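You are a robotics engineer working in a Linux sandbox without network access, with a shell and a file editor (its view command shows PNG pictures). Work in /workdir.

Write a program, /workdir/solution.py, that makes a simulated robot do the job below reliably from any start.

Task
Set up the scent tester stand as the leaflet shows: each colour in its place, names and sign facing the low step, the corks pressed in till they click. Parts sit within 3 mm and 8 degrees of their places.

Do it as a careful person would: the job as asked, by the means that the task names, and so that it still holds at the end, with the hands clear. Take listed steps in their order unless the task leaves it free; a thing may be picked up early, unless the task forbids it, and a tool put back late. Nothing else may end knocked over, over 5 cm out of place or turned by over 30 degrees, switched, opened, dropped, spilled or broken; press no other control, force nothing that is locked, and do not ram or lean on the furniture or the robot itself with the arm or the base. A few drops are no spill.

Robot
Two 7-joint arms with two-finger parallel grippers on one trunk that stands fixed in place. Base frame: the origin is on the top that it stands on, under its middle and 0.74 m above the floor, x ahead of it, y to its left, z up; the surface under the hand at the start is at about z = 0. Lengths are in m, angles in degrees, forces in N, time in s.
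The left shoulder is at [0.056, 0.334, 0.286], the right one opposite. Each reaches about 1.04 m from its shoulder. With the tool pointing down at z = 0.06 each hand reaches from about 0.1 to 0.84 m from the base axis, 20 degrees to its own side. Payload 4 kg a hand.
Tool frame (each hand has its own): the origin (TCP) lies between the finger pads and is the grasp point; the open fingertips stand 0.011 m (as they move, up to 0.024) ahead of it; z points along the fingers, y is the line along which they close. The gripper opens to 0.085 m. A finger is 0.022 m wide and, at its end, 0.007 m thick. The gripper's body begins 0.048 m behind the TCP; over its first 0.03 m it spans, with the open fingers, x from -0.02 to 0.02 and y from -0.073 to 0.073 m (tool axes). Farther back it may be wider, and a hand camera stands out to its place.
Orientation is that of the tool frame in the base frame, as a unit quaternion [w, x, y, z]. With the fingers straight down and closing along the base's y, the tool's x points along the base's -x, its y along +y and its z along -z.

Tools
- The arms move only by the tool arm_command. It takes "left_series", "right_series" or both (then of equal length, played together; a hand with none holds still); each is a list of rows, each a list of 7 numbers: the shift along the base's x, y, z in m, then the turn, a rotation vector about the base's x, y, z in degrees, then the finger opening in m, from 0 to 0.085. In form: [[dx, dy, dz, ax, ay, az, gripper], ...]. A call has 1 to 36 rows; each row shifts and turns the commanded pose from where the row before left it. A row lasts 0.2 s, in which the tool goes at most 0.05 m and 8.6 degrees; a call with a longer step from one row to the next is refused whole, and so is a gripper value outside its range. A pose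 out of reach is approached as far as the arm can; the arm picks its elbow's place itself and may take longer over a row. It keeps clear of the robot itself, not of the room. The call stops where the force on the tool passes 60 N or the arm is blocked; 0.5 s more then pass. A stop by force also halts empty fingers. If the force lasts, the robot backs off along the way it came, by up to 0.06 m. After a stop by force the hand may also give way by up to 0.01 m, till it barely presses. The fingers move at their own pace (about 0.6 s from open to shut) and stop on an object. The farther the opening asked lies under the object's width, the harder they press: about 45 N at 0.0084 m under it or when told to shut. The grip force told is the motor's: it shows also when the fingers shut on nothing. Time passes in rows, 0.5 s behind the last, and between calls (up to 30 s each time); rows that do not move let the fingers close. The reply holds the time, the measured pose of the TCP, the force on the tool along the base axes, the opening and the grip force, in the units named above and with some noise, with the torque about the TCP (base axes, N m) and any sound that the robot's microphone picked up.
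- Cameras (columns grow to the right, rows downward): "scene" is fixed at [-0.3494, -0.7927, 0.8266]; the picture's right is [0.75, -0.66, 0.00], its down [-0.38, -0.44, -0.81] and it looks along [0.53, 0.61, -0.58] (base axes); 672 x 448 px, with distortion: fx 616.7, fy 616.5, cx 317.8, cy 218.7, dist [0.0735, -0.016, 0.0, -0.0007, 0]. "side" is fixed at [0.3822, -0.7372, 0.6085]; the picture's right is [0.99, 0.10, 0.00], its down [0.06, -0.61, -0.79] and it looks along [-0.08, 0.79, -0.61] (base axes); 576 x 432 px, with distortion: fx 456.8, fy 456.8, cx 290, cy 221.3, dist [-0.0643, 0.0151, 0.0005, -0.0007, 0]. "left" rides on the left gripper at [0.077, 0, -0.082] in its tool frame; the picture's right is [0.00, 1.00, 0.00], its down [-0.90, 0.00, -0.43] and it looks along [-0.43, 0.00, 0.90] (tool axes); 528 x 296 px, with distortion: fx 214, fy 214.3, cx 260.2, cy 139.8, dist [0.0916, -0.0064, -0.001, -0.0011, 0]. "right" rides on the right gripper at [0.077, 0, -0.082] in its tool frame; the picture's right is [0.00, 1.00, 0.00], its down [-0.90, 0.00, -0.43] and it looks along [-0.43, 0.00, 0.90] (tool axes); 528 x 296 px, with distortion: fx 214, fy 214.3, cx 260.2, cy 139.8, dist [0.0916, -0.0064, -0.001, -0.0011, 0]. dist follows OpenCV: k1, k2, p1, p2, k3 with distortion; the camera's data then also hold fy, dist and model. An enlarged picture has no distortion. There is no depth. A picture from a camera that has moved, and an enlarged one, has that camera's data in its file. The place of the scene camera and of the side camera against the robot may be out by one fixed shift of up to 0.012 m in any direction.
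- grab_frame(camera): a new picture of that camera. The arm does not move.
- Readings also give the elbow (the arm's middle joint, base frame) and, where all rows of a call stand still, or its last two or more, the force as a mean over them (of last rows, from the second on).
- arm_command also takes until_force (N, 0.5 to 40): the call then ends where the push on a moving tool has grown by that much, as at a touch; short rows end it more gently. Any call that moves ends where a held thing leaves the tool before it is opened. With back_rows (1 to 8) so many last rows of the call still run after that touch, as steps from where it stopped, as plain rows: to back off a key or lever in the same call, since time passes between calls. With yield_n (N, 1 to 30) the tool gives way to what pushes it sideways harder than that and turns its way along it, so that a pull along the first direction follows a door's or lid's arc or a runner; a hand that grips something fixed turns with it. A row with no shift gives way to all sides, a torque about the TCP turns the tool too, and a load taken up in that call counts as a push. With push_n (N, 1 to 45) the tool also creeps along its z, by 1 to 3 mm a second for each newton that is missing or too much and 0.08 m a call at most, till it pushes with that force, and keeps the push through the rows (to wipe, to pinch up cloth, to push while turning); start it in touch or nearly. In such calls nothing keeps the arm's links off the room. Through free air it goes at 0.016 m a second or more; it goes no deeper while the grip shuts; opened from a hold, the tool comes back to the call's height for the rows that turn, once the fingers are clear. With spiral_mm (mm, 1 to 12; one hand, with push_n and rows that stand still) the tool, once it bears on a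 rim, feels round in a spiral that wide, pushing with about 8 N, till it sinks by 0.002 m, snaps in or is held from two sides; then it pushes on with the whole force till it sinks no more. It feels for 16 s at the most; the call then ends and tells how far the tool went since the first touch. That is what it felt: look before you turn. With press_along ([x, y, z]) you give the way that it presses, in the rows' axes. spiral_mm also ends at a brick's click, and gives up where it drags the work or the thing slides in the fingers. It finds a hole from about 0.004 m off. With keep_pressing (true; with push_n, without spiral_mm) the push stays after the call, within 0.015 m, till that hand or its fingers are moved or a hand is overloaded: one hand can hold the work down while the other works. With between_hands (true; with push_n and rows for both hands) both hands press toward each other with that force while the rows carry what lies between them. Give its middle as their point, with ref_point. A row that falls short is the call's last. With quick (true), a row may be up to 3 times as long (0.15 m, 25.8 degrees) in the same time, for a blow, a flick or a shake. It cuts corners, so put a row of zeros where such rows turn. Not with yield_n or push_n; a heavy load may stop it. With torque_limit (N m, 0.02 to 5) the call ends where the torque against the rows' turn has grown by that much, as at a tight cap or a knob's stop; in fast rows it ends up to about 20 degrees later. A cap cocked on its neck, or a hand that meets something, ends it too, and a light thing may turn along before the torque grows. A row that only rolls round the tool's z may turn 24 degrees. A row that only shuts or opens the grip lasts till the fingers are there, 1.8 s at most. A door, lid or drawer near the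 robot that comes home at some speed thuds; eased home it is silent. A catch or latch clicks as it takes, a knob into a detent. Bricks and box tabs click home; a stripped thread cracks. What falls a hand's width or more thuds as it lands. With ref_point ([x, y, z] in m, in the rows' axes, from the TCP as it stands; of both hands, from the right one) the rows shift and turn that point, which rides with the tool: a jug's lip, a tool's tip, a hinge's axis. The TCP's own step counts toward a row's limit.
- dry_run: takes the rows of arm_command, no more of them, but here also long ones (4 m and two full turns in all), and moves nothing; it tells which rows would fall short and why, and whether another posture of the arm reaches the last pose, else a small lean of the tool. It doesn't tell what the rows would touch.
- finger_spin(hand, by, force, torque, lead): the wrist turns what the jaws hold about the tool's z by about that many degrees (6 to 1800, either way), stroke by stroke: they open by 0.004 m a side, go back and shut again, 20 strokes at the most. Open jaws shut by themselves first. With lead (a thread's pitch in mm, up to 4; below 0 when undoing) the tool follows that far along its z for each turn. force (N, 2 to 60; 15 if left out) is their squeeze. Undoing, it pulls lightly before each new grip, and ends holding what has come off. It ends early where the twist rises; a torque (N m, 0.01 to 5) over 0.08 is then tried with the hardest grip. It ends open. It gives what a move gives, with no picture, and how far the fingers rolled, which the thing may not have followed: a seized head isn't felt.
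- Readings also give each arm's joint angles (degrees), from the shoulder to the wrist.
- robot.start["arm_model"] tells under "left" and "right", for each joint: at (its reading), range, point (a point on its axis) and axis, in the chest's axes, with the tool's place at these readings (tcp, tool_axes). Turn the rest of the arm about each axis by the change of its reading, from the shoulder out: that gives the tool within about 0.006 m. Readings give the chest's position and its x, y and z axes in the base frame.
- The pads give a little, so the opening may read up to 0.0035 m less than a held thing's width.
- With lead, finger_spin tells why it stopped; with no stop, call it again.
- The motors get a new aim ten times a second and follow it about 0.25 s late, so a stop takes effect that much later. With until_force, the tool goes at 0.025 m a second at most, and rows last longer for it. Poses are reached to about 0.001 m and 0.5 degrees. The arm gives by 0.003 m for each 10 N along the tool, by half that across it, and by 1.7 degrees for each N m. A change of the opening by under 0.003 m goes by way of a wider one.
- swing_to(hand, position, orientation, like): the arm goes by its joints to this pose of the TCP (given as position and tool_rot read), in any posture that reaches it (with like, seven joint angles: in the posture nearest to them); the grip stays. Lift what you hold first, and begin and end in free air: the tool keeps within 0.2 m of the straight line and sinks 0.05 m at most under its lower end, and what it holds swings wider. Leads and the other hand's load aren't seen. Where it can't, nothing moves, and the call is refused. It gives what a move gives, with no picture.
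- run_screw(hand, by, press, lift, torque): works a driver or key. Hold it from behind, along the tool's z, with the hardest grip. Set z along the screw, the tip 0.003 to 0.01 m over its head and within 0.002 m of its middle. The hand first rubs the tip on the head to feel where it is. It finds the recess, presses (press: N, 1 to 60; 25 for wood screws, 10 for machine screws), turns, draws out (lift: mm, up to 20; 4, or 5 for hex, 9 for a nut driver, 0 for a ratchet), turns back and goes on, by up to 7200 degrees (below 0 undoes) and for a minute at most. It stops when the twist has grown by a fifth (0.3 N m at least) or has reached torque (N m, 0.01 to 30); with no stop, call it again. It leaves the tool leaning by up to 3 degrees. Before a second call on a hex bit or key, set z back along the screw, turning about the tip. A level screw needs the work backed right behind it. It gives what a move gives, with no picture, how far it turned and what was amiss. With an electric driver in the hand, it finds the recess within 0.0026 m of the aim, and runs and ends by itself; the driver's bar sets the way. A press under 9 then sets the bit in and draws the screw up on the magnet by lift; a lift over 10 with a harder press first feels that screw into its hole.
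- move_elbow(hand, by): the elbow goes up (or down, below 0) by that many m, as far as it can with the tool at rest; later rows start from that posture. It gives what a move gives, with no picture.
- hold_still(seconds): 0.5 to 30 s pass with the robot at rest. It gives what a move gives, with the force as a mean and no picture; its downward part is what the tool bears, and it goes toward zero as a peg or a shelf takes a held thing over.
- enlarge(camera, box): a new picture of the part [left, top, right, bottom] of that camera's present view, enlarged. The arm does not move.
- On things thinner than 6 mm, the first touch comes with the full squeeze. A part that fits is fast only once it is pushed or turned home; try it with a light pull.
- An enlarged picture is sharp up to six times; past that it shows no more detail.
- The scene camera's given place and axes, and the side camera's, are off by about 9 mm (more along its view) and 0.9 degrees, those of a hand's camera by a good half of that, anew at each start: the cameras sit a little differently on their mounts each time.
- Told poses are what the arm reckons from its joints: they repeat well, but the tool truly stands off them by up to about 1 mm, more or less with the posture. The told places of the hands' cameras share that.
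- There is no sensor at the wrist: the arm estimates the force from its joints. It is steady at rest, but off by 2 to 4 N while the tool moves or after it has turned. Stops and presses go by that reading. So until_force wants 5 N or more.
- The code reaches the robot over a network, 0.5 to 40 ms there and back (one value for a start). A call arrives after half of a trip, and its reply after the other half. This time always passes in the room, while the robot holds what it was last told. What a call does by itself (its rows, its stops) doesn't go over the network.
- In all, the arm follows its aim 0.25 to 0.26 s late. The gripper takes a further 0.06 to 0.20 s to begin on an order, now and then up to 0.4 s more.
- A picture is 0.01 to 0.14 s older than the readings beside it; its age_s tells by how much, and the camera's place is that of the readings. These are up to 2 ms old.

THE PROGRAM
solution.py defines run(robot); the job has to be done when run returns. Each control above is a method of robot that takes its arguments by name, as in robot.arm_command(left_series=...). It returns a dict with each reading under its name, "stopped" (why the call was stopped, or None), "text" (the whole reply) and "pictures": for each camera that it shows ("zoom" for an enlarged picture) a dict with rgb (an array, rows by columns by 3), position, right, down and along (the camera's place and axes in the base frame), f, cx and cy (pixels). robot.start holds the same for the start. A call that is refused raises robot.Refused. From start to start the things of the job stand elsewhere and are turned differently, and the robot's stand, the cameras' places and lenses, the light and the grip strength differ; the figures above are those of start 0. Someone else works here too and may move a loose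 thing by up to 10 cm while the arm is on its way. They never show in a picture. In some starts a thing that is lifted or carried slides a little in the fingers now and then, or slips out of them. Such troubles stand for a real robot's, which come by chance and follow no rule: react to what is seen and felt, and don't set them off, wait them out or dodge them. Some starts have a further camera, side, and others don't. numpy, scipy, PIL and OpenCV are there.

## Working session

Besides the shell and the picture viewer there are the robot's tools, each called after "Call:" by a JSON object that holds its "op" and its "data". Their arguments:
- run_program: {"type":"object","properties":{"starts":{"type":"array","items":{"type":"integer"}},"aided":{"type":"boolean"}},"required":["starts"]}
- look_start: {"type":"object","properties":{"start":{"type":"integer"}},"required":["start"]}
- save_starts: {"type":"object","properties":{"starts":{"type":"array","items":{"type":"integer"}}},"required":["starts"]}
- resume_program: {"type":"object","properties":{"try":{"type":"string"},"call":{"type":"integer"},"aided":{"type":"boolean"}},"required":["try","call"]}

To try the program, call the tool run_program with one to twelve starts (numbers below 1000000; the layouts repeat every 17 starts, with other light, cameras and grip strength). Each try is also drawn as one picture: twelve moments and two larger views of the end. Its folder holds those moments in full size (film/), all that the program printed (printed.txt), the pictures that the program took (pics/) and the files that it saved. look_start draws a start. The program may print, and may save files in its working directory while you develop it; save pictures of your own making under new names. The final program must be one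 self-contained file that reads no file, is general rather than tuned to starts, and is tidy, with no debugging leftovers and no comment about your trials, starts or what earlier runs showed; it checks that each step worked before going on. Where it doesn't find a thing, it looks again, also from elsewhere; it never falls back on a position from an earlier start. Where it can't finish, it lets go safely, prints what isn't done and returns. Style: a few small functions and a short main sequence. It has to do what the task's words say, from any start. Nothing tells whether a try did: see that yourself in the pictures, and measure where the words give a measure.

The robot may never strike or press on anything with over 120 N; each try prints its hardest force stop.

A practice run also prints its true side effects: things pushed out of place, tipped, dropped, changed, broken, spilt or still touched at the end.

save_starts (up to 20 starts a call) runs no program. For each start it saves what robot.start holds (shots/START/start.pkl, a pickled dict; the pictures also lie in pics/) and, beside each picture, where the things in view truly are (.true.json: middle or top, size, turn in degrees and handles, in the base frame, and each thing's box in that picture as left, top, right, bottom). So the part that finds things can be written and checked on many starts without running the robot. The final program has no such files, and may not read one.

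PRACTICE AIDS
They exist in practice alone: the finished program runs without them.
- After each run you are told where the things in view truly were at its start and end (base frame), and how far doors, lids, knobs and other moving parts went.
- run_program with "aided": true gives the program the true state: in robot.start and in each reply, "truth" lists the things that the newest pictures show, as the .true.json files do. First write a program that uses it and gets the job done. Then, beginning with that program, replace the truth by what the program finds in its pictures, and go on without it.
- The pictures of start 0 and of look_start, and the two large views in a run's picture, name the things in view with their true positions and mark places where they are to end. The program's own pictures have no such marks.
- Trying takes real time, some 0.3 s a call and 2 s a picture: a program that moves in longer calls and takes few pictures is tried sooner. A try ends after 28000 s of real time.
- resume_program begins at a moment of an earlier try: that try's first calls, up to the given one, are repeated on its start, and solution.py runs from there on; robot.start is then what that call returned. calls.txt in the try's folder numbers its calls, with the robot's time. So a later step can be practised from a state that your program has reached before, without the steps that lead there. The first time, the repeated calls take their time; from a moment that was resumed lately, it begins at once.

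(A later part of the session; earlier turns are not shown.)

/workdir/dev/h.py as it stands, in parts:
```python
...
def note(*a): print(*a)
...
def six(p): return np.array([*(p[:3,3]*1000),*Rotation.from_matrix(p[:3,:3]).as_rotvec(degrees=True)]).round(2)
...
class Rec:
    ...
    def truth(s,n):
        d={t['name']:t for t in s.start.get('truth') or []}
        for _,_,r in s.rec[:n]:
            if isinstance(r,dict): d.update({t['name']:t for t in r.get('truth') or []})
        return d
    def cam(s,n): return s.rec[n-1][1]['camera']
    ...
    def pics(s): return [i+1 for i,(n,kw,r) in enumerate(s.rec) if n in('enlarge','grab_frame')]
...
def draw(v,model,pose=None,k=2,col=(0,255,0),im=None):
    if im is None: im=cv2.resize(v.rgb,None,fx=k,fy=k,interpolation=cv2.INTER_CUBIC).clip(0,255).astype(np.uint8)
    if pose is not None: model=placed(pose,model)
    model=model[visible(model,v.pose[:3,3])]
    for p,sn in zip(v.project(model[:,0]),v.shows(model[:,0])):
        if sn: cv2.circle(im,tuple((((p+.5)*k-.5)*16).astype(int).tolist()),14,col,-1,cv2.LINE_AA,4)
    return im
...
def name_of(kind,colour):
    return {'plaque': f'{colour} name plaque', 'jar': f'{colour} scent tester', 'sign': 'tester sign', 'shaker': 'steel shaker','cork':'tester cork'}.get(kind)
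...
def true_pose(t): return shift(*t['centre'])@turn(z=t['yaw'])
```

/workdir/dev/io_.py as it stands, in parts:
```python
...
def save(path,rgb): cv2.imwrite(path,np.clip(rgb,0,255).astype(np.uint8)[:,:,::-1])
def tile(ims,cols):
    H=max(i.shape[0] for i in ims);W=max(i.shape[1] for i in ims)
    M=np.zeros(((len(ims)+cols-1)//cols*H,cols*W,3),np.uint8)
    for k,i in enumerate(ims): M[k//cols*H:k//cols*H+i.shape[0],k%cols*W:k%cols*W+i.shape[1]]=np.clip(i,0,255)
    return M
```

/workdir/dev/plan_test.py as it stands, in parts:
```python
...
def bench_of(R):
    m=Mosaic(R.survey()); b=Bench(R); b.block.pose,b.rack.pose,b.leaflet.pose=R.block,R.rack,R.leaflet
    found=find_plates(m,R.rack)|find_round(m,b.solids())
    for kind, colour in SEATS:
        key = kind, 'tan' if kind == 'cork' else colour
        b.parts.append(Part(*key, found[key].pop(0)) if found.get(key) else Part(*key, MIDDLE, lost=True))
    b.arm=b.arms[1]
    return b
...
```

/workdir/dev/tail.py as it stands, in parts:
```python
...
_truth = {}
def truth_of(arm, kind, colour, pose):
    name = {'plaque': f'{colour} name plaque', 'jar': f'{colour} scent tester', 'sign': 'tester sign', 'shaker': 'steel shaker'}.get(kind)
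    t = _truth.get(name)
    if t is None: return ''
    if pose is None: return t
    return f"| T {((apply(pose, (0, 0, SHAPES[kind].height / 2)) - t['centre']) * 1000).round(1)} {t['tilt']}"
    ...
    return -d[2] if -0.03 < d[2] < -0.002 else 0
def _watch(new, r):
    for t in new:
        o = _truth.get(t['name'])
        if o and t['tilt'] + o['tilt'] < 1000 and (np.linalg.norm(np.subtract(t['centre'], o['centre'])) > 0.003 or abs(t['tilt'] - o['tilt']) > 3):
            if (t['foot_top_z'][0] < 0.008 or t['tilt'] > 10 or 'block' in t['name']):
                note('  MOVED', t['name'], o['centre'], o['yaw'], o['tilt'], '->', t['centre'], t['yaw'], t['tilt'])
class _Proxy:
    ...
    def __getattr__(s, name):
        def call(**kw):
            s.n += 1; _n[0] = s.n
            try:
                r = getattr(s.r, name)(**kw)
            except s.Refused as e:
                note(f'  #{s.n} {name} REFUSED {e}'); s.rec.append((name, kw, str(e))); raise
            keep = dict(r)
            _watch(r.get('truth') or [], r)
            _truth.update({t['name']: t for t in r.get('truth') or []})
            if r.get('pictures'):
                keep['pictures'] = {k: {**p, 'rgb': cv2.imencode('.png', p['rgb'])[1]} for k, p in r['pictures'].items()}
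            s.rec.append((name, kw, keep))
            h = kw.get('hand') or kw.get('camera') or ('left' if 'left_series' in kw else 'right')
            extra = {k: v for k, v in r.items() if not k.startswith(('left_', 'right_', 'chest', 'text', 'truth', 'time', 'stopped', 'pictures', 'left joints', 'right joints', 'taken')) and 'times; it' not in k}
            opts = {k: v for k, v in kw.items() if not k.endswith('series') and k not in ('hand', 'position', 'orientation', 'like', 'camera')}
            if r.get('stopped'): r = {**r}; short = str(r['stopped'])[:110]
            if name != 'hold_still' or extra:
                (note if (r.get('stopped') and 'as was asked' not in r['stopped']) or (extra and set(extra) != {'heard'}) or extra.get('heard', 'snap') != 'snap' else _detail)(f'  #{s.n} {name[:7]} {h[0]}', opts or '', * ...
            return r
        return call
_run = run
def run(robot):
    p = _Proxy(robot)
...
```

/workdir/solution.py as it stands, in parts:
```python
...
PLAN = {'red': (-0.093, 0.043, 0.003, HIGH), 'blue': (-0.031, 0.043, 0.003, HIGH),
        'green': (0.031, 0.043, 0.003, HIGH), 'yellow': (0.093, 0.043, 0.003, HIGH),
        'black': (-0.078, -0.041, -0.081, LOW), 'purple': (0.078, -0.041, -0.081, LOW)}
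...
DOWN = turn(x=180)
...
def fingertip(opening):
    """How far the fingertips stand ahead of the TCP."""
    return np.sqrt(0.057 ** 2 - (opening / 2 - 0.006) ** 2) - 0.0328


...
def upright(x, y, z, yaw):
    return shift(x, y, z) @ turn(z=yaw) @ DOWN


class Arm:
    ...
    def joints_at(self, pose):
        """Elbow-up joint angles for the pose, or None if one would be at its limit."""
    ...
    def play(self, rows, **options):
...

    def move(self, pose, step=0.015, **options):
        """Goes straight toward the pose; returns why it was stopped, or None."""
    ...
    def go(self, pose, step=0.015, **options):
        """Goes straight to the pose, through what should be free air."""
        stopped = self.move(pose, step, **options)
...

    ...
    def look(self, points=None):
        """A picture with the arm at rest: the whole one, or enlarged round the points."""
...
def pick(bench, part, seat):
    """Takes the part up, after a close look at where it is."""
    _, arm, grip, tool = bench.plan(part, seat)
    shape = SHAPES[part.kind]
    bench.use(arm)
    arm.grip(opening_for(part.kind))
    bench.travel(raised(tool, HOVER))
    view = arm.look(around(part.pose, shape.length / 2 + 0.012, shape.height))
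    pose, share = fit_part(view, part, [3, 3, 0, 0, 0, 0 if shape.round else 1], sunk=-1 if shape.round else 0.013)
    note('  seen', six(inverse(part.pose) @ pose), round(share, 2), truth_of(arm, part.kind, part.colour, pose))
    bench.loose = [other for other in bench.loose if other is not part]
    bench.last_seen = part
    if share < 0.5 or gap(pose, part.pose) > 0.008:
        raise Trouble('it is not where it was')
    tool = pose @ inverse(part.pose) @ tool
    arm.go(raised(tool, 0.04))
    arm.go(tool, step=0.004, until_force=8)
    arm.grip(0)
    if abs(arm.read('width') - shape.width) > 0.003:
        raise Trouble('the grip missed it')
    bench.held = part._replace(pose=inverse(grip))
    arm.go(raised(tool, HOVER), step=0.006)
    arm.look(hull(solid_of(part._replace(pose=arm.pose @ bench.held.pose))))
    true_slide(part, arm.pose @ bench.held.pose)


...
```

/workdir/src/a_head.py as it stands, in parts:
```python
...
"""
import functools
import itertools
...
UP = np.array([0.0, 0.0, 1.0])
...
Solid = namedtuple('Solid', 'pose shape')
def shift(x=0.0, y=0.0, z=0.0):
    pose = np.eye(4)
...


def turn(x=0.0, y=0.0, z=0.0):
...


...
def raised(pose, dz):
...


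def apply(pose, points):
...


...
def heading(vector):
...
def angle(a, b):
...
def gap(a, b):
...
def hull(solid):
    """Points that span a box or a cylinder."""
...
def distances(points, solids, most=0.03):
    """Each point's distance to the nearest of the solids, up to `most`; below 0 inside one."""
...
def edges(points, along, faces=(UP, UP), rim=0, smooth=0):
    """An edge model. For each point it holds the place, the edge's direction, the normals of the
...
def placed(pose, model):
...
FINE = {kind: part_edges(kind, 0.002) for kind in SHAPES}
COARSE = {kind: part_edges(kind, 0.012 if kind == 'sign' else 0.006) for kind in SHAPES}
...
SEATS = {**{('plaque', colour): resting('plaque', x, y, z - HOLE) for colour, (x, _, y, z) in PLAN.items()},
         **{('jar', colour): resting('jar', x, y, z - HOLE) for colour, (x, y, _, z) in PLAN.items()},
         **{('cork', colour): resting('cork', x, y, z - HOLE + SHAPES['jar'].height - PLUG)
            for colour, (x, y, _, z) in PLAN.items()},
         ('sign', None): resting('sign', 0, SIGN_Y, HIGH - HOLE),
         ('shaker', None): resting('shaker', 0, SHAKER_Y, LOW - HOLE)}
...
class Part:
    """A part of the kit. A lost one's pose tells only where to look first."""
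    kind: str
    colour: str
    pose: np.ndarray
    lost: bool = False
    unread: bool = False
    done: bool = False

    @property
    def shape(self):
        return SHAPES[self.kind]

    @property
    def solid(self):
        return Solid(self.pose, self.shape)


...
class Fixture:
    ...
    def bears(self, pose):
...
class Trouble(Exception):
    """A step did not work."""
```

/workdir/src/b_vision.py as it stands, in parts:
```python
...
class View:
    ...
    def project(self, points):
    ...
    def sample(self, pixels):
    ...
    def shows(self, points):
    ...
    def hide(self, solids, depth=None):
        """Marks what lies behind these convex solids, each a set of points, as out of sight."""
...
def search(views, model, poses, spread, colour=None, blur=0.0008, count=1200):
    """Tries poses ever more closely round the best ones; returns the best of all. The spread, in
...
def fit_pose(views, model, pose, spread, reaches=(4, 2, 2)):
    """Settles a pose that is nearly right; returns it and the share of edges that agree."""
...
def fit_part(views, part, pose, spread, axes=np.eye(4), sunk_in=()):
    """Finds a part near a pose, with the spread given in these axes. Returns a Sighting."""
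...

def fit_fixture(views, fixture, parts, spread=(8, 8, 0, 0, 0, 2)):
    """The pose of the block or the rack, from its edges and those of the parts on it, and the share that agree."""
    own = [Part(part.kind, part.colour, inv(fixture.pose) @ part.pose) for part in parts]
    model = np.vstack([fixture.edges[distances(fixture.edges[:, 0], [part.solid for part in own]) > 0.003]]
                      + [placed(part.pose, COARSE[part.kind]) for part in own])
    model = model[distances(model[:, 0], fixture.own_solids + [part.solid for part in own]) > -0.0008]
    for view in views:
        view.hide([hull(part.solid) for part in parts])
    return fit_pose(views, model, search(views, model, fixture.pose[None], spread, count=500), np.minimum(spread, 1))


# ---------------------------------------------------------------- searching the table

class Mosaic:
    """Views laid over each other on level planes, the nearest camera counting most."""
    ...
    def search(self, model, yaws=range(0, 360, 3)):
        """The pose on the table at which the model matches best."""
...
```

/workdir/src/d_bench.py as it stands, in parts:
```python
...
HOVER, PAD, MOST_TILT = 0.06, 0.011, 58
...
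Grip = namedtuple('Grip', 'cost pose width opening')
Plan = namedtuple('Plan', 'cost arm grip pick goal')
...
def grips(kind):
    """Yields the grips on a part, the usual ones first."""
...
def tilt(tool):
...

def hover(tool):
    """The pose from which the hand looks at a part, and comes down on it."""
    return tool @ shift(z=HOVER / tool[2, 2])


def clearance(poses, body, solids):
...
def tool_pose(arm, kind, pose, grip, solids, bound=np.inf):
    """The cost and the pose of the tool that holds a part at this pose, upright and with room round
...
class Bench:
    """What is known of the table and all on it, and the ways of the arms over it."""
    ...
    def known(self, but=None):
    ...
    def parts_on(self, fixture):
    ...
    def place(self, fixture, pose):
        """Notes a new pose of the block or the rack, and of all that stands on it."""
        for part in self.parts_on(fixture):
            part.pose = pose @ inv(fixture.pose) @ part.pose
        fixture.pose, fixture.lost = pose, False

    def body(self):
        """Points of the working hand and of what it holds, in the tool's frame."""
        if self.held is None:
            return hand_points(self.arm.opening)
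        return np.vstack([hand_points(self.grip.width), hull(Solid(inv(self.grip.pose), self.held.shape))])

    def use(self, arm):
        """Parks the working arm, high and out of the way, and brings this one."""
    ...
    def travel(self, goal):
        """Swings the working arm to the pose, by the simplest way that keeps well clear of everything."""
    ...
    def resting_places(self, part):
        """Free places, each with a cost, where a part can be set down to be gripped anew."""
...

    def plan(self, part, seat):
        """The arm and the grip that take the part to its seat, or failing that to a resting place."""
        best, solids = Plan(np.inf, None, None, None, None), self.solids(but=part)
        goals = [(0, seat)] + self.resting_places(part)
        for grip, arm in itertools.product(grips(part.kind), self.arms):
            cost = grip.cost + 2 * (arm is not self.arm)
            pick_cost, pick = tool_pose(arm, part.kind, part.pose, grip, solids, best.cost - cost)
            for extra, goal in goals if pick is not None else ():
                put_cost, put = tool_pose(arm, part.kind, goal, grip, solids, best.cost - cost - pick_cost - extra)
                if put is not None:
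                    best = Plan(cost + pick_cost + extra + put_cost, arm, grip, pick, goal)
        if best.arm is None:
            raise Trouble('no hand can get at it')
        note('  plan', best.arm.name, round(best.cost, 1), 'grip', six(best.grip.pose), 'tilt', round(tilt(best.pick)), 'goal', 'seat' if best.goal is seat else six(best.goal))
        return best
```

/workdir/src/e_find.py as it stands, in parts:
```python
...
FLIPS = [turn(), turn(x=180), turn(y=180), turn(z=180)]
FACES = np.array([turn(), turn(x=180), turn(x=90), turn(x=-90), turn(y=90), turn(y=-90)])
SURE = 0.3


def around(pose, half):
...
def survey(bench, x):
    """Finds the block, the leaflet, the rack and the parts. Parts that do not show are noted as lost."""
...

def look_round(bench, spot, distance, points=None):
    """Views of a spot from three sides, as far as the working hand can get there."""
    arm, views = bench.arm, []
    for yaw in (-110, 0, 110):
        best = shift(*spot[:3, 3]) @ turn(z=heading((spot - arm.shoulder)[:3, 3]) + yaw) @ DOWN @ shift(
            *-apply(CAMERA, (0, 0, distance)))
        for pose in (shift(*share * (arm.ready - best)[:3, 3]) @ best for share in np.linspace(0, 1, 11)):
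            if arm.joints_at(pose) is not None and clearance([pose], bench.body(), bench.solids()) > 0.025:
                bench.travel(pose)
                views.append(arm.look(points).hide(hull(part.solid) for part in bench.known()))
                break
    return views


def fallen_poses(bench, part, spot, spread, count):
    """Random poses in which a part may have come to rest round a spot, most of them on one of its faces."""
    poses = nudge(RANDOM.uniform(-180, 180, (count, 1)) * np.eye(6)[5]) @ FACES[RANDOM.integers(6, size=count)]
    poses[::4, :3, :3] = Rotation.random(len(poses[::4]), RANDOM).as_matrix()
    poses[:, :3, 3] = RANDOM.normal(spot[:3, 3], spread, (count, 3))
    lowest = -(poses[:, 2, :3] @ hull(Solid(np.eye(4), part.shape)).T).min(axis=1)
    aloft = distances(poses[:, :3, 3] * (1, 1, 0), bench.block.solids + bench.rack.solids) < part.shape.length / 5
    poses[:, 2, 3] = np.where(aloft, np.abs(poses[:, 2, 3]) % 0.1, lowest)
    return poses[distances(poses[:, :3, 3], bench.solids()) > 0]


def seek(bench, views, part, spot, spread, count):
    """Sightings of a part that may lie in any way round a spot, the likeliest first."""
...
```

View /tmp/a.png

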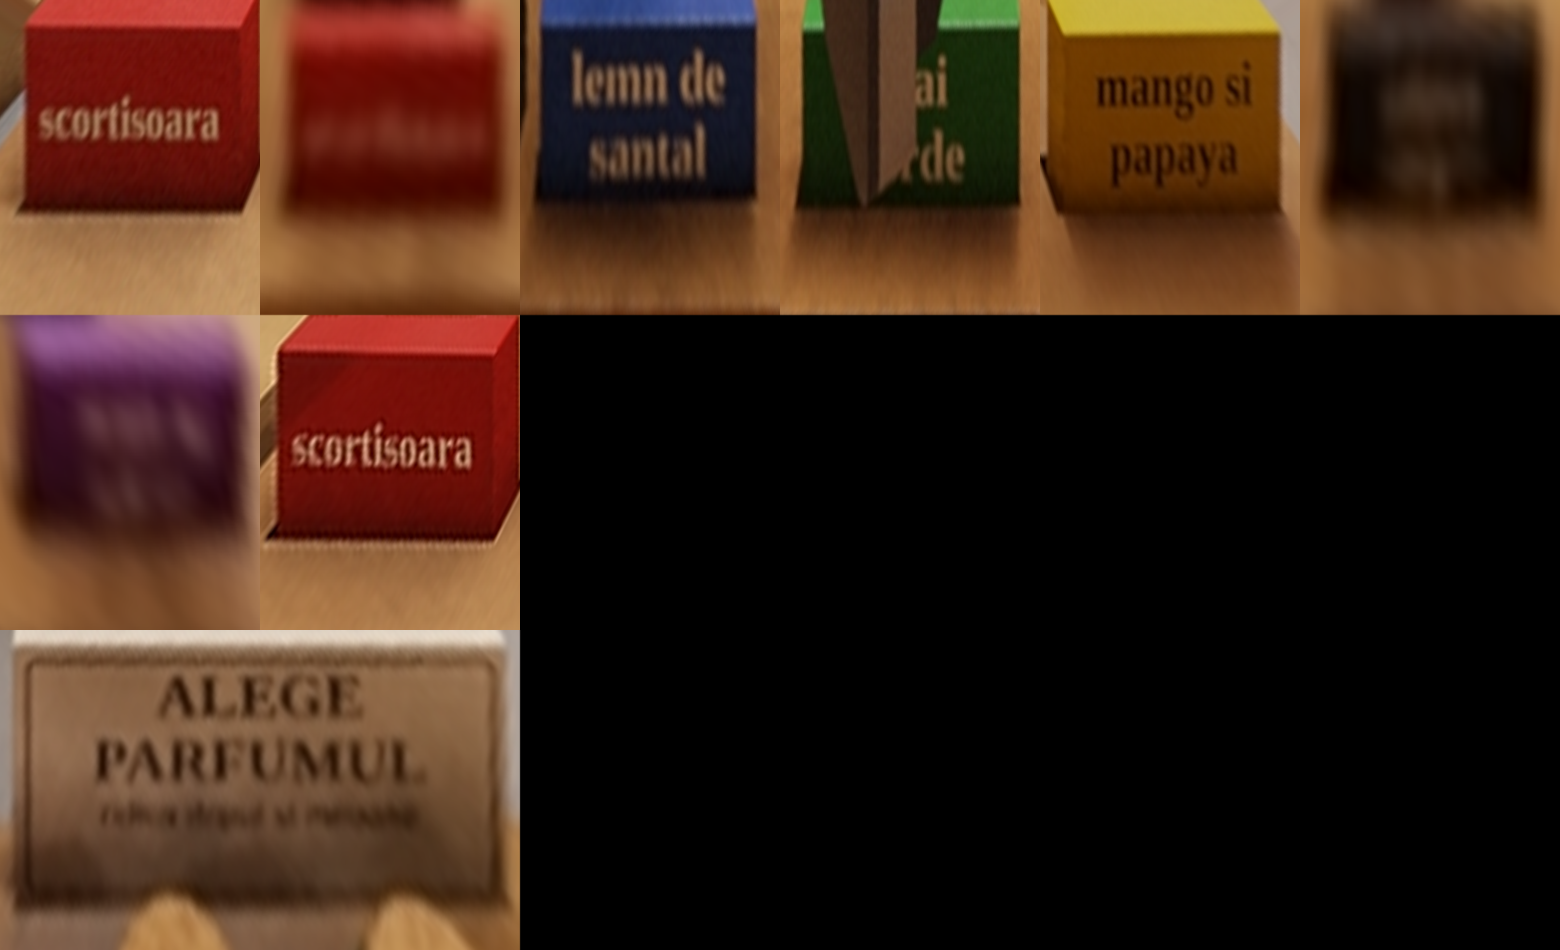

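```bash
cd /workdir && python3 - <<'E'
p='src/d_bench.py'; s=open(p).read()
a=s.index("    def plan(self, part, seat):")
s=s[:a]+'''    def carry(self, part, start, goal, bound=np.inf):
        """The plan, cheaper than the bound, that takes the part from one pose to another in one grip."""
        best, solids = Plan(bound, None, None, None, goal), self.solids(but=part)
        for grip, arm in itertools.product(grips(part.kind), self.arms):
            cost = grip.cost + 2 * (arm is not self.arm) + sum(
                3 + 5 * np.allclose(old.grip.pose, grip.pose) for old in part.failed if old.arm is arm)
            pick_cost, pick = tool_pose(arm, part.kind, start, grip, solids, best.cost - cost)
            if pick is not None:
                put_cost, put = tool_pose(arm, part.kind, goal, grip, solids, best.cost - cost - pick_cost)
                best = best if put is None else Plan(cost + pick_cost + put_cost, arm, grip, pick, goal)
        return best

    def plan(self, part, seat):
        """The arm and the grip that take the part to its seat, or to a resting place on the way there."""
        best = self.carry(part, part.pose, seat)
        for extra, place in self.resting_places(part):
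            first = self.carry(part, part.pose, place, best.cost - extra)
            if first.arm is not None:
                cost = extra + first.cost + self.carry(part, place, seat, 80).cost
                best = first._replace(cost=cost) if cost < best.cost else best
        if best.arm is None:
            raise Trouble('no hand can get at it')
        note('  plan', best.arm.name, round(best.cost, 1), 'grip', six(best.grip.pose), 'w', round(best.grip.width, 3), 'tilt', round(tilt(best.pick)), 'goal', 'seat' if best.goal is seat else six(best.goal))
        return best
'''
s=s.replace('''def hover(tool):
    """The pose from which the hand looks at a part, and comes down on it."""
    return tool @ shift(z=HOVER / tool[2, 2])''','''def hover(tool, height=HOVER):
    """The pose from which the hand looks at a part, and comes down on it."""
    return tool @ shift(z=height / tool[2, 2])''')
s=s.replace('''    def body(self):''','''    def look(self, points=None, at=None):
        """A view from the working hand, with what the other parts hide marked."""
        solids = [part.solid for part in self.known(but=at)]
        if self.held not in (None, at):
            solids.append(Solid(self.arm.pose @ inv(self.grip.pose), self.held.shape))
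        return self.arm.look(points).hide(map(hull, solids))

    def body(self):''')
open(p,'w').write(s)

p='src/a_head.py'; s=open(p).read()
s=s.replace('''    done: bool = False
''','''    done: bool = False
    failed: tuple = ()
''').replace('''"""A part of the kit. A lost one's pose tells only where to look first."""''','''"""A part of the kit. A lost one's pose tells only where to look first; an unread one's print
    has not been seen since it fell. `failed` holds the plans that did not work on it."""''')
open(p,'w').write(s)

p='src/b_vision.py'; s=open(p).read()
a=s.index("def fit_fixture"); b=s.index("# ---------------------------------------------------------------- searching the table")
s=s[:a]+'''def fit_fixture(views, fixture, parts, pose):
    """Finds the block or the rack near a pose, by its edges and those of the parts on it. Returns
    its pose and the share of edges that agree."""
    own = [Part(part.kind, part.colour, inv(fixture.pose) @ part.pose) for part in parts]
    model = np.vstack([fixture.edges[distances(fixture.edges[:, 0], [part.solid for part in own]) > 0.003]]
                      + [placed(part.pose, COARSE[part.kind]) for part in own])
    model = model[distances(model[:, 0], fixture.own_solids + [part.solid for part in own]) > -0.0008]
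    return fit_pose(views, model, search(views, model, pose[None], (6, 6, 0, 0, 0, 1.5), count=500), (1, 1, 0, 0, 0, 1))


'''+s[b:]
open(p,'w').write(s)

p='src/e_find.py'; s=open(p).read()
s=s.replace("SURE = 0.3\n",'''# Where a spot lies in the tool's frame for a wide and for a close look at it.
WIDE, CLOSE = shift(-0.07, 0, 0.225), shift(-0.08, 0, 0.11)
# A patch of each part that bears writing or holes: its pose, with z outward, and its half sizes.
PRINTS = {'plaque': (shift(0, -0.0025, 0.006) @ turn(x=90), 0.015, 0.005),
          'sign': (shift(0, -0.0025, 0.018) @ turn(x=90), 0.03, 0.018), 'shaker': (shift(z=0.024), 0.012, 0.012)}
SURE, INKED = 0.3, 7
''')
a=s.index("def look_round"); b=s.index("def fallen_poses")
s=s[:a]+'''def look_round(bench, spot, place, points=None):
    """Views of a spot from four sides, as far as the nearer hand can get there."""
    if bench.arm.side * spot[1, 3] < -0.1:
        bench.use(bench.arms[int(spot[1, 3] < 0)])
    arm, views = bench.arm, []
    arm.grip(0.085)
    for yaw in (-135, -45, 45, 135):
        best = upright(*spot[:3, 3], heading((spot - arm.shoulder)[:3, 3]) + yaw) @ inv(place)
        for pose in (shift(*share * (arm.ready - best)[:3, 3]) @ best for share in np.linspace(0, 1, 16)):
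            if arm.joints_at(pose) is not None and clearance([pose], bench.body(), bench.solids()) > 0.025:
                bench.travel(pose)
                views.append(bench.look(points))
                break
    return views


def refit(bench, spot):
    """Looks where the block or the rack under a spot is exactly. Returns how it has shifted."""
    fixture = next((fixture for fixture in (bench.block, bench.rack) if fixture.bears(spot)), None)
    if fixture is None:
        return np.eye(4)
    pose, share = fit_fixture([bench.look(around(spot, 0.07))], fixture, bench.parts_on(fixture), fixture.pose)
    note('  refit', 'block' if fixture is bench.block else 'rack', six(inv(fixture.pose) @ pose)[[0, 1, 5]], round(share, 2))
    fixture.lost = share < 0.5
    if fixture.lost:
        raise Trouble('the block or the rack is not where it was')
    return bench.place(fixture, pose)


def find_fixture(bench, fixture):
    """Finds the block or the rack again."""
    views = look_round(bench, fixture.pose, WIDE)
    rough = Mosaic(views).search(fixture.edges, heading(fixture.pose[:, 0]) + np.arange(-60, 61, 3))
    pose, share = fit_fixture(views, fixture, bench.parts_on(fixture), rough)
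    note('  found fixture', six(inv(fixture.pose) @ pose), round(share, 2))
    if share < 0.5:
        raise Trouble('the block or the rack was not found')
    bench.place(fixture, pose)


def confirm(bench, part, spread, axes=np.eye(4)):
    """Looks closely whether the part is about where it should be, and notes its pose."""
    view = bench.look(around(part.pose, part.shape.length / 2 + 0.012), at=part)
    seen = fit_part([view], part, part.pose, spread, axes, bench.solids(but=part))
    note('  confirm', six(inv(part.pose) @ seen.pose), round(seen.mean, 2), truth_of(part, seen.pose))
    part.lost = seen.mean < SURE
    part.pose = part.pose if part.lost else seen.pose


'''+s[b:]+'''

def ink(views, kind, pose):
    """How strong the strokes are where the part's print should be; None if no view shows that."""
    patch, half_x, half_y = PRINTS[kind]
    x, y = np.meshgrid(np.arange(-half_x, half_x, 0.0008), np.linspace(-half_y, half_y, 12))
    points, found = apply(pose @ patch, np.dstack([x, y, 0 * x])), []
    for view in views:
        seen = view.shows(points + 0.01 * (pose @ patch)[:3, 2])[:, 1:]
        if angle((view.pose - pose)[:, 3] / gap(view.pose, pose), (pose @ patch)[:, 2]) < 72 and seen.mean() > 0.5:
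            found.append(norm(np.diff(view.sample(view.project(points)), axis=1), axis=2)[seen].mean())
    return max(found, default=None)


def read(views, part, pose):
    """Notes the part's pose, turned over as its print tells, or else as it was last."""
    poses = sorted((pose @ flip for flip in FLIPS), key=lambda other: -np.sum(other[:3, :3] * part.pose[:3, :3]))
    inks = [ink(views, part.kind, other) for other in poses]
    note('  inks', [value and round(float(value), 1) for value in inks])
    best = np.argmax([INKED if value is None else value for value in inks])
    part.pose, part.unread = poses[best], inks[best] is None


def locate(bench, part):
    """Searches for a lost part: round where it was last, then all over the table."""
    for spot in [part.pose] + [shift(x, y) for x in (0.15, 0.45) for y in (-0.35, 0, 0.35)] + [shift(0.62, -0.35)]:
        spot = shift(*spot[:2, 3], 0.02)
        views = look_round(bench, spot, WIDE)
        for rough in seek(bench, views, part, spot, 0.09, 300000)[:2]:
            note('  rough', six(rough.pose), round(rough.score), round(rough.mean, 2), truth_of(part, rough.pose))
            if rough.mean > SURE / 2:
                close = look_round(bench, rough.pose, CLOSE, around(rough.pose, part.shape.length / 2 + 0.02))
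                for seen in seek(bench, close, part, rough.pose, 0.004, 20000)[:1]:
                    note('  close', six(seen.pose), round(seen.score), round(seen.mean, 2), truth_of(part, seen.pose))
                    if seen.mean > SURE:
                        return settle(bench, close, part, seen.pose)
    raise Trouble('it was not found')


def settle(bench, views, part, pose):
    """Notes where a lost part was found, and which of its neighbours it has pushed away."""
    if part.kind in PRINTS:
        read(views, part, pose)
    else:
        part.pose = pose
    if part.shape.round:
        part.pose = part.pose @ turn(z=heading(part.pose[2]) + 90)
    for other in bench.known():
        other.lost = not other.done and distances(apply(pose, FINE[part.kind][:, 0]), [other.solid]).min() < -0.003
    part.lost = False
    note('  settled', six(part.pose), 'unread' * part.unread, truth_of(part, part.pose))
'''
open(p,'w').write(s)
p='src/d_bench.py'; s=open(p).read()
s=s.replace('''        """Notes a new pose of the block or the rack, and of all that stands on it."""
        for part in self.parts_on(fixture):
            part.pose = pose @ inv(fixture.pose) @ part.pose
        fixture.pose, fixture.lost = pose, False
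''','''        """Notes a new pose of the block or the rack, and of all that stands on it. Returns the change."""
        change = pose @ inv(fixture.pose)
        for part in self.parts_on(fixture):
            part.pose = change @ part.pose
        fixture.pose, fixture.lost = pose, False
        return change
''')
open(p,'w').write(s)
E
cat > src/f_job.py <<'E'

# ---------------------------------------------------------------- moving the parts

TRIES = 14


def pick(bench, part, plan):
    """Takes the part up, unless a close look shows that it is not where the plan has it."""
    arm, grip, planned = plan.arm, plan.grip, part.pose
    bench.use(arm)
    arm.grip(grip.opening)
    bench.travel(hover(plan.pick))
    refit(bench, planned)
    confirm(bench, part, (10, 10, 0, 0, 0, 0) if part.shape.round else (1, 1, 0, 0, 0, 1))
    if part.lost or gap(planned, part.pose) > 0.005:
        return
    tool = part.pose @ inv(planned) @ plan.pick
    arm.go(hover(tool, 0.04), until_force=10)
    arm.go(tool, step=0.004, until_force=8)
    arm.grip(0)
    if not 0.7 * grip.width < arm.read('width') < grip.width + 0.004:
        raise Trouble('the grip missed it')
    bench.held, bench.grip = part, grip
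    arm.go(raised(tool, HOVER), step=0.006)


def in_hand(bench):
    """The held part's pose in the tool's frame: as seen, where the camera can tell, or else as gripped."""
    arm, part, gripped = bench.arm, bench.held, inv(bench.grip.pose)
    if bench.grip.width < 0.01:
        return gripped
    view = bench.look(around(arm.pose @ gripped, 0.03), at=part)
    seen = fit_part([view], part, arm.pose @ gripped, (10, 0.5, 10, 0, 8, 0), arm.pose)
    note('  in hand', six(inv(arm.pose) @ seen.pose @ inv(gripped) @ shift(*gripped[:3, 3])) - six(shift(*gripped[:3, 3])), round(seen.mean, 2), truth_of(part, seen.pose))
    return inv(arm.pose) @ seen.pose if seen.mean > SURE else gripped


def insert(bench, tool):
    """Lowers the held part till it bears, and feels for the hole if it bears too high. Tells whether it is in."""
    arm, is_cork = bench.arm, bench.held.kind == 'cork'

    def height():
        return arm.pose[2, 3] - tool[2, 3]

    def is_in():
        return height() < (0.003 if is_cork else 0.0075) or is_cork and bench.heard[-1:] == ['snap']

    arm.go(raised(tool, 0.022), until_force=10)
    if not arm.move(raised(tool, -0.01), step=0.002, until_force=8):
        raise Trouble('nothing bears it')
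    note('  stop', round(height() * 1000, 1), bench.heard)
    if not is_in() and height() < 0.019:
        arm.play([[0] * 6] * 3, push_n=10, spiral_mm=4, press_along=[0, 0, -1])
        arm.aim = arm.pose
        note('  spiral', ((arm.pose - tool)[:3, 3] * 1000).round(1), bench.heard)
        arm.move(raised(tool, height()), step=0.001, until_force=8)
    return is_in()


def put(bench, goal):
    """Sets the held part down at the goal, and lets go."""
    arm, part, grip = bench.arm, bench.held, bench.grip
    tool = tool_pose(arm, part.kind, goal, grip, bench.solids())[1]
    if tool is None:
        raise Trouble('the hand cannot get at the place')
    bench.travel(raised(tool, HOVER))
    goal = tool @ inv(grip.pose)
    for _ in range(2):
        arm.go(raised(goal @ grip.pose, 0.035), until_force=10)
        goal = refit(bench, goal) @ goal
        if insert(bench, goal @ inv(in_hand(bench))):
            arm.grip(grip.opening)
            part.pose, bench.held = goal, None
            arm.go(hover(arm.aim))
            return
    raise Trouble('it does not go in')


def press(bench, cork):
    """Pushes a cork that sits loose on its jar home, with the fingertips."""
    grip = Grip(0, shift(z=cork.shape.height / 2 + fingertip(0.004)) @ DOWN, 0.004, 0.004)
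    options = [(*tool_pose(arm, 'cork', cork.pose, grip, bench.solids(but=cork)), arm) for arm in bench.arms]
    _, tool, arm = min(options, key=lambda option: option[0])
    if tool is None:
        raise Trouble('no hand can get at it')
    bench.use(arm)
    arm.grip(grip.opening)
    bench.travel(hover(tool, 0.03))
    arm.move(raised(tool, -0.01), step=0.002, until_force=16)
    note('  press', round((arm.pose - tool)[2, 3] * 1000, 1), bench.heard)
    cork.done = arm.pose[2, 3] - tool[2, 3] < 0.001 or bench.heard[-1:] == ['snap']
    cork.lost = not cork.done
    arm.go(hover(tool))


def let_go(bench):
    """After a failed step: sets down what the hand still holds, opens it and draws it back."""
    arm, part = bench.arm, bench.held
    if part is not None and arm.read('width') > 0.002:
        with contextlib.suppress(Trouble):
            arm.go(raised(arm.aim, max(0, 0.13 - arm.aim[2, 3])), until_force=10)
            return put(bench, part.pose)
        with contextlib.suppress(Trouble):
            arm.move(raised(arm.aim, -0.2), step=0.006, until_force=8)
    if bench.held is not None:
        part.pose, bench.held = arm.pose @ inv(bench.grip.pose), None
    with contextlib.suppress(Trouble):
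        arm.grip(max(arm.opening, bench.grip.opening if part else arm.read('width') + 0.008))
        arm.move(hover(arm.aim, np.clip(0.15 - arm.aim[2, 3], 0, HOVER)), until_force=15)


def at_home(part, seat):
    top = (0, 0, part.shape.height / 2)
    turned = max(angle(part.pose[:, k], seat[:, k]) for k in (2, 0)[:2 - part.shape.round])
    return turned < 7 and norm(apply(part.pose, top) - apply(seat, top)) < 0.004


def advance(bench, part, key):
    """Takes the next step that this part needs."""
    for fixture in (bench.block, bench.rack):
        if fixture.lost:
            find_fixture(bench, fixture)
    for lost in [other for other in bench.parts if other.lost]:
        locate(bench, lost)
    seat = bench.block.pose @ SEATS[key]
    if not at_home(part, seat):
        move_part(bench, part, seat)
    elif part.unread:
        part.lost = True
    elif part.kind == 'cork' and bench.heard[-1:] != ['snap']:
        press(bench, part)
    else:
        part.done = True


def move_part(bench, part, seat):
    """Takes the part to its seat, or to a resting place on the way, and looks how it stands there."""
    plan = bench.plan(part, seat)
    try:
        pick(bench, part, plan)
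        if bench.held is None:
            return
        put(bench, plan.goal)
    except Trouble:
        part.failed += (plan,) * bool(bench.held is None or bench.arm.read('width') > 0.002)
        raise
    if plan.goal is not seat:
        part.lost = True
    else:
        confirm(bench, part, (1.5, 1.5, 0, 0, 0, 0) if part.shape.round else (1, 3, 0, 3, 0, 1), part.pose)


def install(bench, key):
    """Sets one part into its seat, trying again where a step fails."""
    kind, colour = key
    part = min((part for part in bench.parts if not part.done and part.kind == kind and part.colour in (colour, 'tan')),
               key=lambda part: gap(part.pose, bench.block.pose @ SEATS[key]))
    bench.heard.clear()
    reason = 'it does not stay in its place'
    note('==', kind, colour)
    for _ in range(TRIES):
        try:
            advance(bench, part, key)
        except Trouble as trouble:
            note('TROUBLE', trouble, truth_of(part, None))
            let_go(bench)
            reason, part.lost = str(trouble), not part.done
        if part.done:
            return
    raise Trouble(reason)


def take_stock(bench):
    """Surveys the table, from other places if need be."""
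    bench.use(bench.arms[1])
    for x in (0.35, 0.27):
        with contextlib.suppress(Trouble):
            return survey(bench, x)
    survey(bench, 0.42)


def run(robot):
    bench, left = Bench(robot), list(SEATS)
    try:
        take_stock(bench)
        while left:
            install(bench, left[0])
            left.pop(0)
    except Trouble as trouble:
        print(f'Stopped, as {trouble}. Not done:', ', '.join(f'{colour or "the"} {kind}' for kind, colour in left))
    with contextlib.suppress(Trouble):
        bench.use(None)
E
sed -i 's/^import functools/import contextlib\nimport functools/' src/a_head.py
python3 - <<'E'
p='/workdir/dev/tail.py'; s=open(p).read()
a=s.index("def truth_of"); b=s.index("def _watch")
s=s[:a]+'''def truth_of(part, pose):
    t = _truth.get(_name(part.kind, part.colour))
    if t is None: return ''
    if pose is None: return t['centre'], t['yaw'], t['tilt']
    if part.kind == 'cork' and np.linalg.norm(pose[:3, 3] - t['centre']) > 0.02: return ''
    return f"| T {((pose[:3, 3] - t['centre']) * 1000).round(1)} tilt {round(angle(pose[:, 2], UP))}/{t['tilt']}" + ('' if part.shape.round else f" yaw {round(heading(pose[:, 0]))}/{t['yaw']}")
def _name(kind, colour):
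    return {'plaque': f'{colour} name plaque', 'jar': f'{colour} scent tester', 'sign': 'tester sign', 'shaker': 'steel shaker', 'cork': 'tester cork'}.get(kind)
'''+s[b:]
s=s.replace("'right joints', 'taken'))","'right joints', 'taken', 'head pan'))")
s=s.replace("_run = run\n","_run = run\n"+"#HOOK\n")
open(p,'w').write(s)
E
cat > build.sh <<'E'
#!/bin/sh
# ./build.sh [hook file]: development build
cd /workdir; cat src/[a-z]_*.py > solution.py
if [ -n "$1" ]; then sed "/^#HOOK/r $1" dev/tail.py >> solution.py; else cat dev/tail.py >> solution.py; fi
python3 -m py_compile solution.py
E
cat >> dev/h.py <<'E'
def truth_of(part,pose): return ''
E
./build.sh; python3 - <<'E'
exec(open('/workdir/dev/h.py').read())
R=Rec('012_start0'); a=R.arm(6,'left')
for y in (-135,-90,-45,0,45,90,135,180): print(y,a.joints_at(upright(.35,.33,.2,y)))
E
```

```text
-135 [ -0.    5.9   0.  122.4   0.   51.7 135. ]
-90 [ -0.    5.9   0.  122.4  -0.   51.7  90. ]
-45 [ -0.    5.9   0.  122.4  -0.   51.7  45. ]
0 [ -0.    5.9   0.  122.4  -0.   51.7  -0. ]
45 [ -0.    5.9   0.  122.4  -0.   51.7 -45. ]
90 [ -0.    5.9   0.  122.4  -0.   51.7 -90. ]
135 [  -0.     5.9    0.   122.4    0.    51.7 -135. ]
180 None
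```

```bash
cd /workdir && cat > /tmp/t3.py <<'E'
__name__='x'; exec(open('/workdir/dev/plan_test.py').read())
ims=[]
for run,n,kind,colour in (('012_start3',107,'plaque','green'),('012_start3',289,'jar','green'),('012_start4',191,'jar','red'),('012_start4',280,'jar','yellow'),('012_start15',176,'plaque','purple'),('012_start15',302,'jar','yellow'),('012_start15',534,'cork','tan'),('012_start2',399,'cork','tan'),('012_start4',387,'cork','tan')):
    R=Rec(run); b=bench_of(R); ps=[p for p in R.pics() if p>n][1:3]; T=R.truth(ps[-1])
    print(run,n,[l for l in R.log.split('\n') if '==' in l and int(l.split()[0])<n][-1])
    tool=R.arm(n,R.cam(ps[0])).pose
    for p in b.parts:
        t=T.get(name_of(p.kind,p.colour))
        if p.kind!='cork' and t: p.pose=true_pose(t)
    part=min([p for p in b.parts if p.kind==kind and p.colour==colour],key=lambda p:norm((p.pose-tool)[:2,3]))
    if kind=='cork':
        for c in PLAN: b.parts.append(Part('cork','tan',b.block.pose@SEATS['cork',c]))
    part.lost=True
    views=[R.view(p).hide(hull(q.solid) for q in b.known()) for p in ps]
    t=time.time(); S=seek(b,views,part,shift(*tool[:2,3],.02),0.09,300000)
    tr=T.get(name_of(kind,colour)); print('  truth',tr['centre'],tr['yaw'],tr['tilt'],round(time.time()-t,1),'s')
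    for s in S[:4]: print('    ',(s.pose[:3,3]*1000).round(1),'tilt',round(angle(s.pose[:,2],UP)),round(s.score),round(s.mean,2),round(s.share,2))
    for v in views:
        u=(v.project(S[0].pose[:3,3])*4).astype(int); im=np.pad(draw(v,FINE[kind],S[0].pose,k=4),((400,400),(400,400),(0,0)))
        ims.append(im[u[1]+270:u[1]+530,u[0]+270:u[0]+530])
save('/tmp/a.png',tile(ims,6))
E
timeout 560 python3 /tmp/t3.py
```

```text
012_start3 107 98 == plaque green
  truth [0.308, 0.336, 0.023] -101.0 0 9.1 s
     [308.2 337.4  23.1] tilt 179 70 0.33 0.78
     [308.9 337.6  22.7] tilt 102 31 0.14 0.59
     [307.1 334.2  31.2] tilt 86 30 0.14 0.75
     [303.7 336.2  27.9] tilt 53 15 0.09 0.63
012_start3 289 274 == jar green
  truth [0.344, -0.093, 0.019] 107.0 90 10.1 s
     [345.  -91.3  19. ] tilt 89 143 0.59 0.9
     [346.2 -90.9  19.4] tilt 90 114 0.63 0.94
     [343.  -91.2  27.5] tilt 30 104 0.35 0.66
     [339.3 -92.6  21. ] tilt 153 89 0.51 0.78
012_start4 191 182 == jar red
  truth [0.238, -0.103, 0.019] -150.0 90 11.7 s
     [ 238.6 -103.8   19.6] tilt 84 192 0.7 0.82
     [ 239.  -104.5   18.9] tilt 96 142 0.66 0.89
     [ 238.5 -102.2   18.6] tilt 15 120 0.33 0.53
     [ 235.9 -104.3   26.8] tilt 75 117 0.42 0.63
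012_start4 280 272 == jar yellow
  truth [0.097, -0.194, 0.019] 93.0 0 12.0 s
     [  97.1 -193.7   17.3] tilt 1 207 0.57 0.95
     [  97.  -193.6   17.4] tilt 1 205 0.57 0.89
     [  97.1 -193.8   18.7] tilt 179 195 0.81 0.98
     [  98.9 -192.7   20.7] tilt 171 163 0.72 0.84
012_start15 176 163 == plaque purple
  truth [0.214, 0.258, 0.029] 178.0 0 8.8 s
     [214.6 258.8  29.6] tilt 5 95 0.41 0.91
     [215.3 262.3  25.6] tilt 75 80 0.32 0.83
     [214.4 262.1  28.3] tilt 15 77 0.33 0.9
     [214.9 255.   29.1] tilt 170 71 0.31 0.83
012_start15 302 291 == jar yellow
  truth [0.225, -0.156, 0.019] -68.0 90 11.6 s
     [ 226.  -156.2   17.8] tilt 90 187 0.61 0.86
     [ 224.1 -156.9   19.4] tilt 95 179 0.59 0.78
     [ 224.4 -154.    32.4] tilt 82 176 0.64 0.79
     [ 224.2 -156.4   21.5] tilt 7 141 0.39 0.48
012_start15 534 520 == cork purple
  truth [0.369, 0.212, 0.053] 8.0 0 9.6 s
     [ 504.2 -163.     3.5] tilt 24 106 0.71 0.91
     [ 504.8 -162.9    6.5] tilt 37 104 0.69 0.93
     [ 503.4 -162.2    9.4] tilt 176 102 0.66 0.92
     [ 503.1 -161.     8.8] tilt 144 83 0.56 0.71
012_start2 399 391 == cork yellow
  truth [0.298, 0.169, 0.077] -47.0 0 10.1 s
     [ 358.3 -105.    10.6] tilt 4 147 0.56 0.91
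     [ 359.4 -104.8   11.5] tilt 7 145 0.56 0.96
     [ 357.1 -105.4   11.7] tilt 10 139 0.54 0.91
     [ 358.3 -105.1   16.5] tilt 167 107 0.41 0.75
012_start4 387 378 == cork red
  truth [0.483, -0.378, 0.01] -13.0 0 10.1 s
     [ 422.1 -234.4    9.7] tilt 6 203 0.77 0.94
     [ 422.1 -234.3    9.8] tilt 6 202 0.77 0.93
     [ 422.2 -233.2   11.2] tilt 8 202 0.78 0.95
     [ 422.2 -233.    11.5] tilt 9 199 0.77 0.91
```

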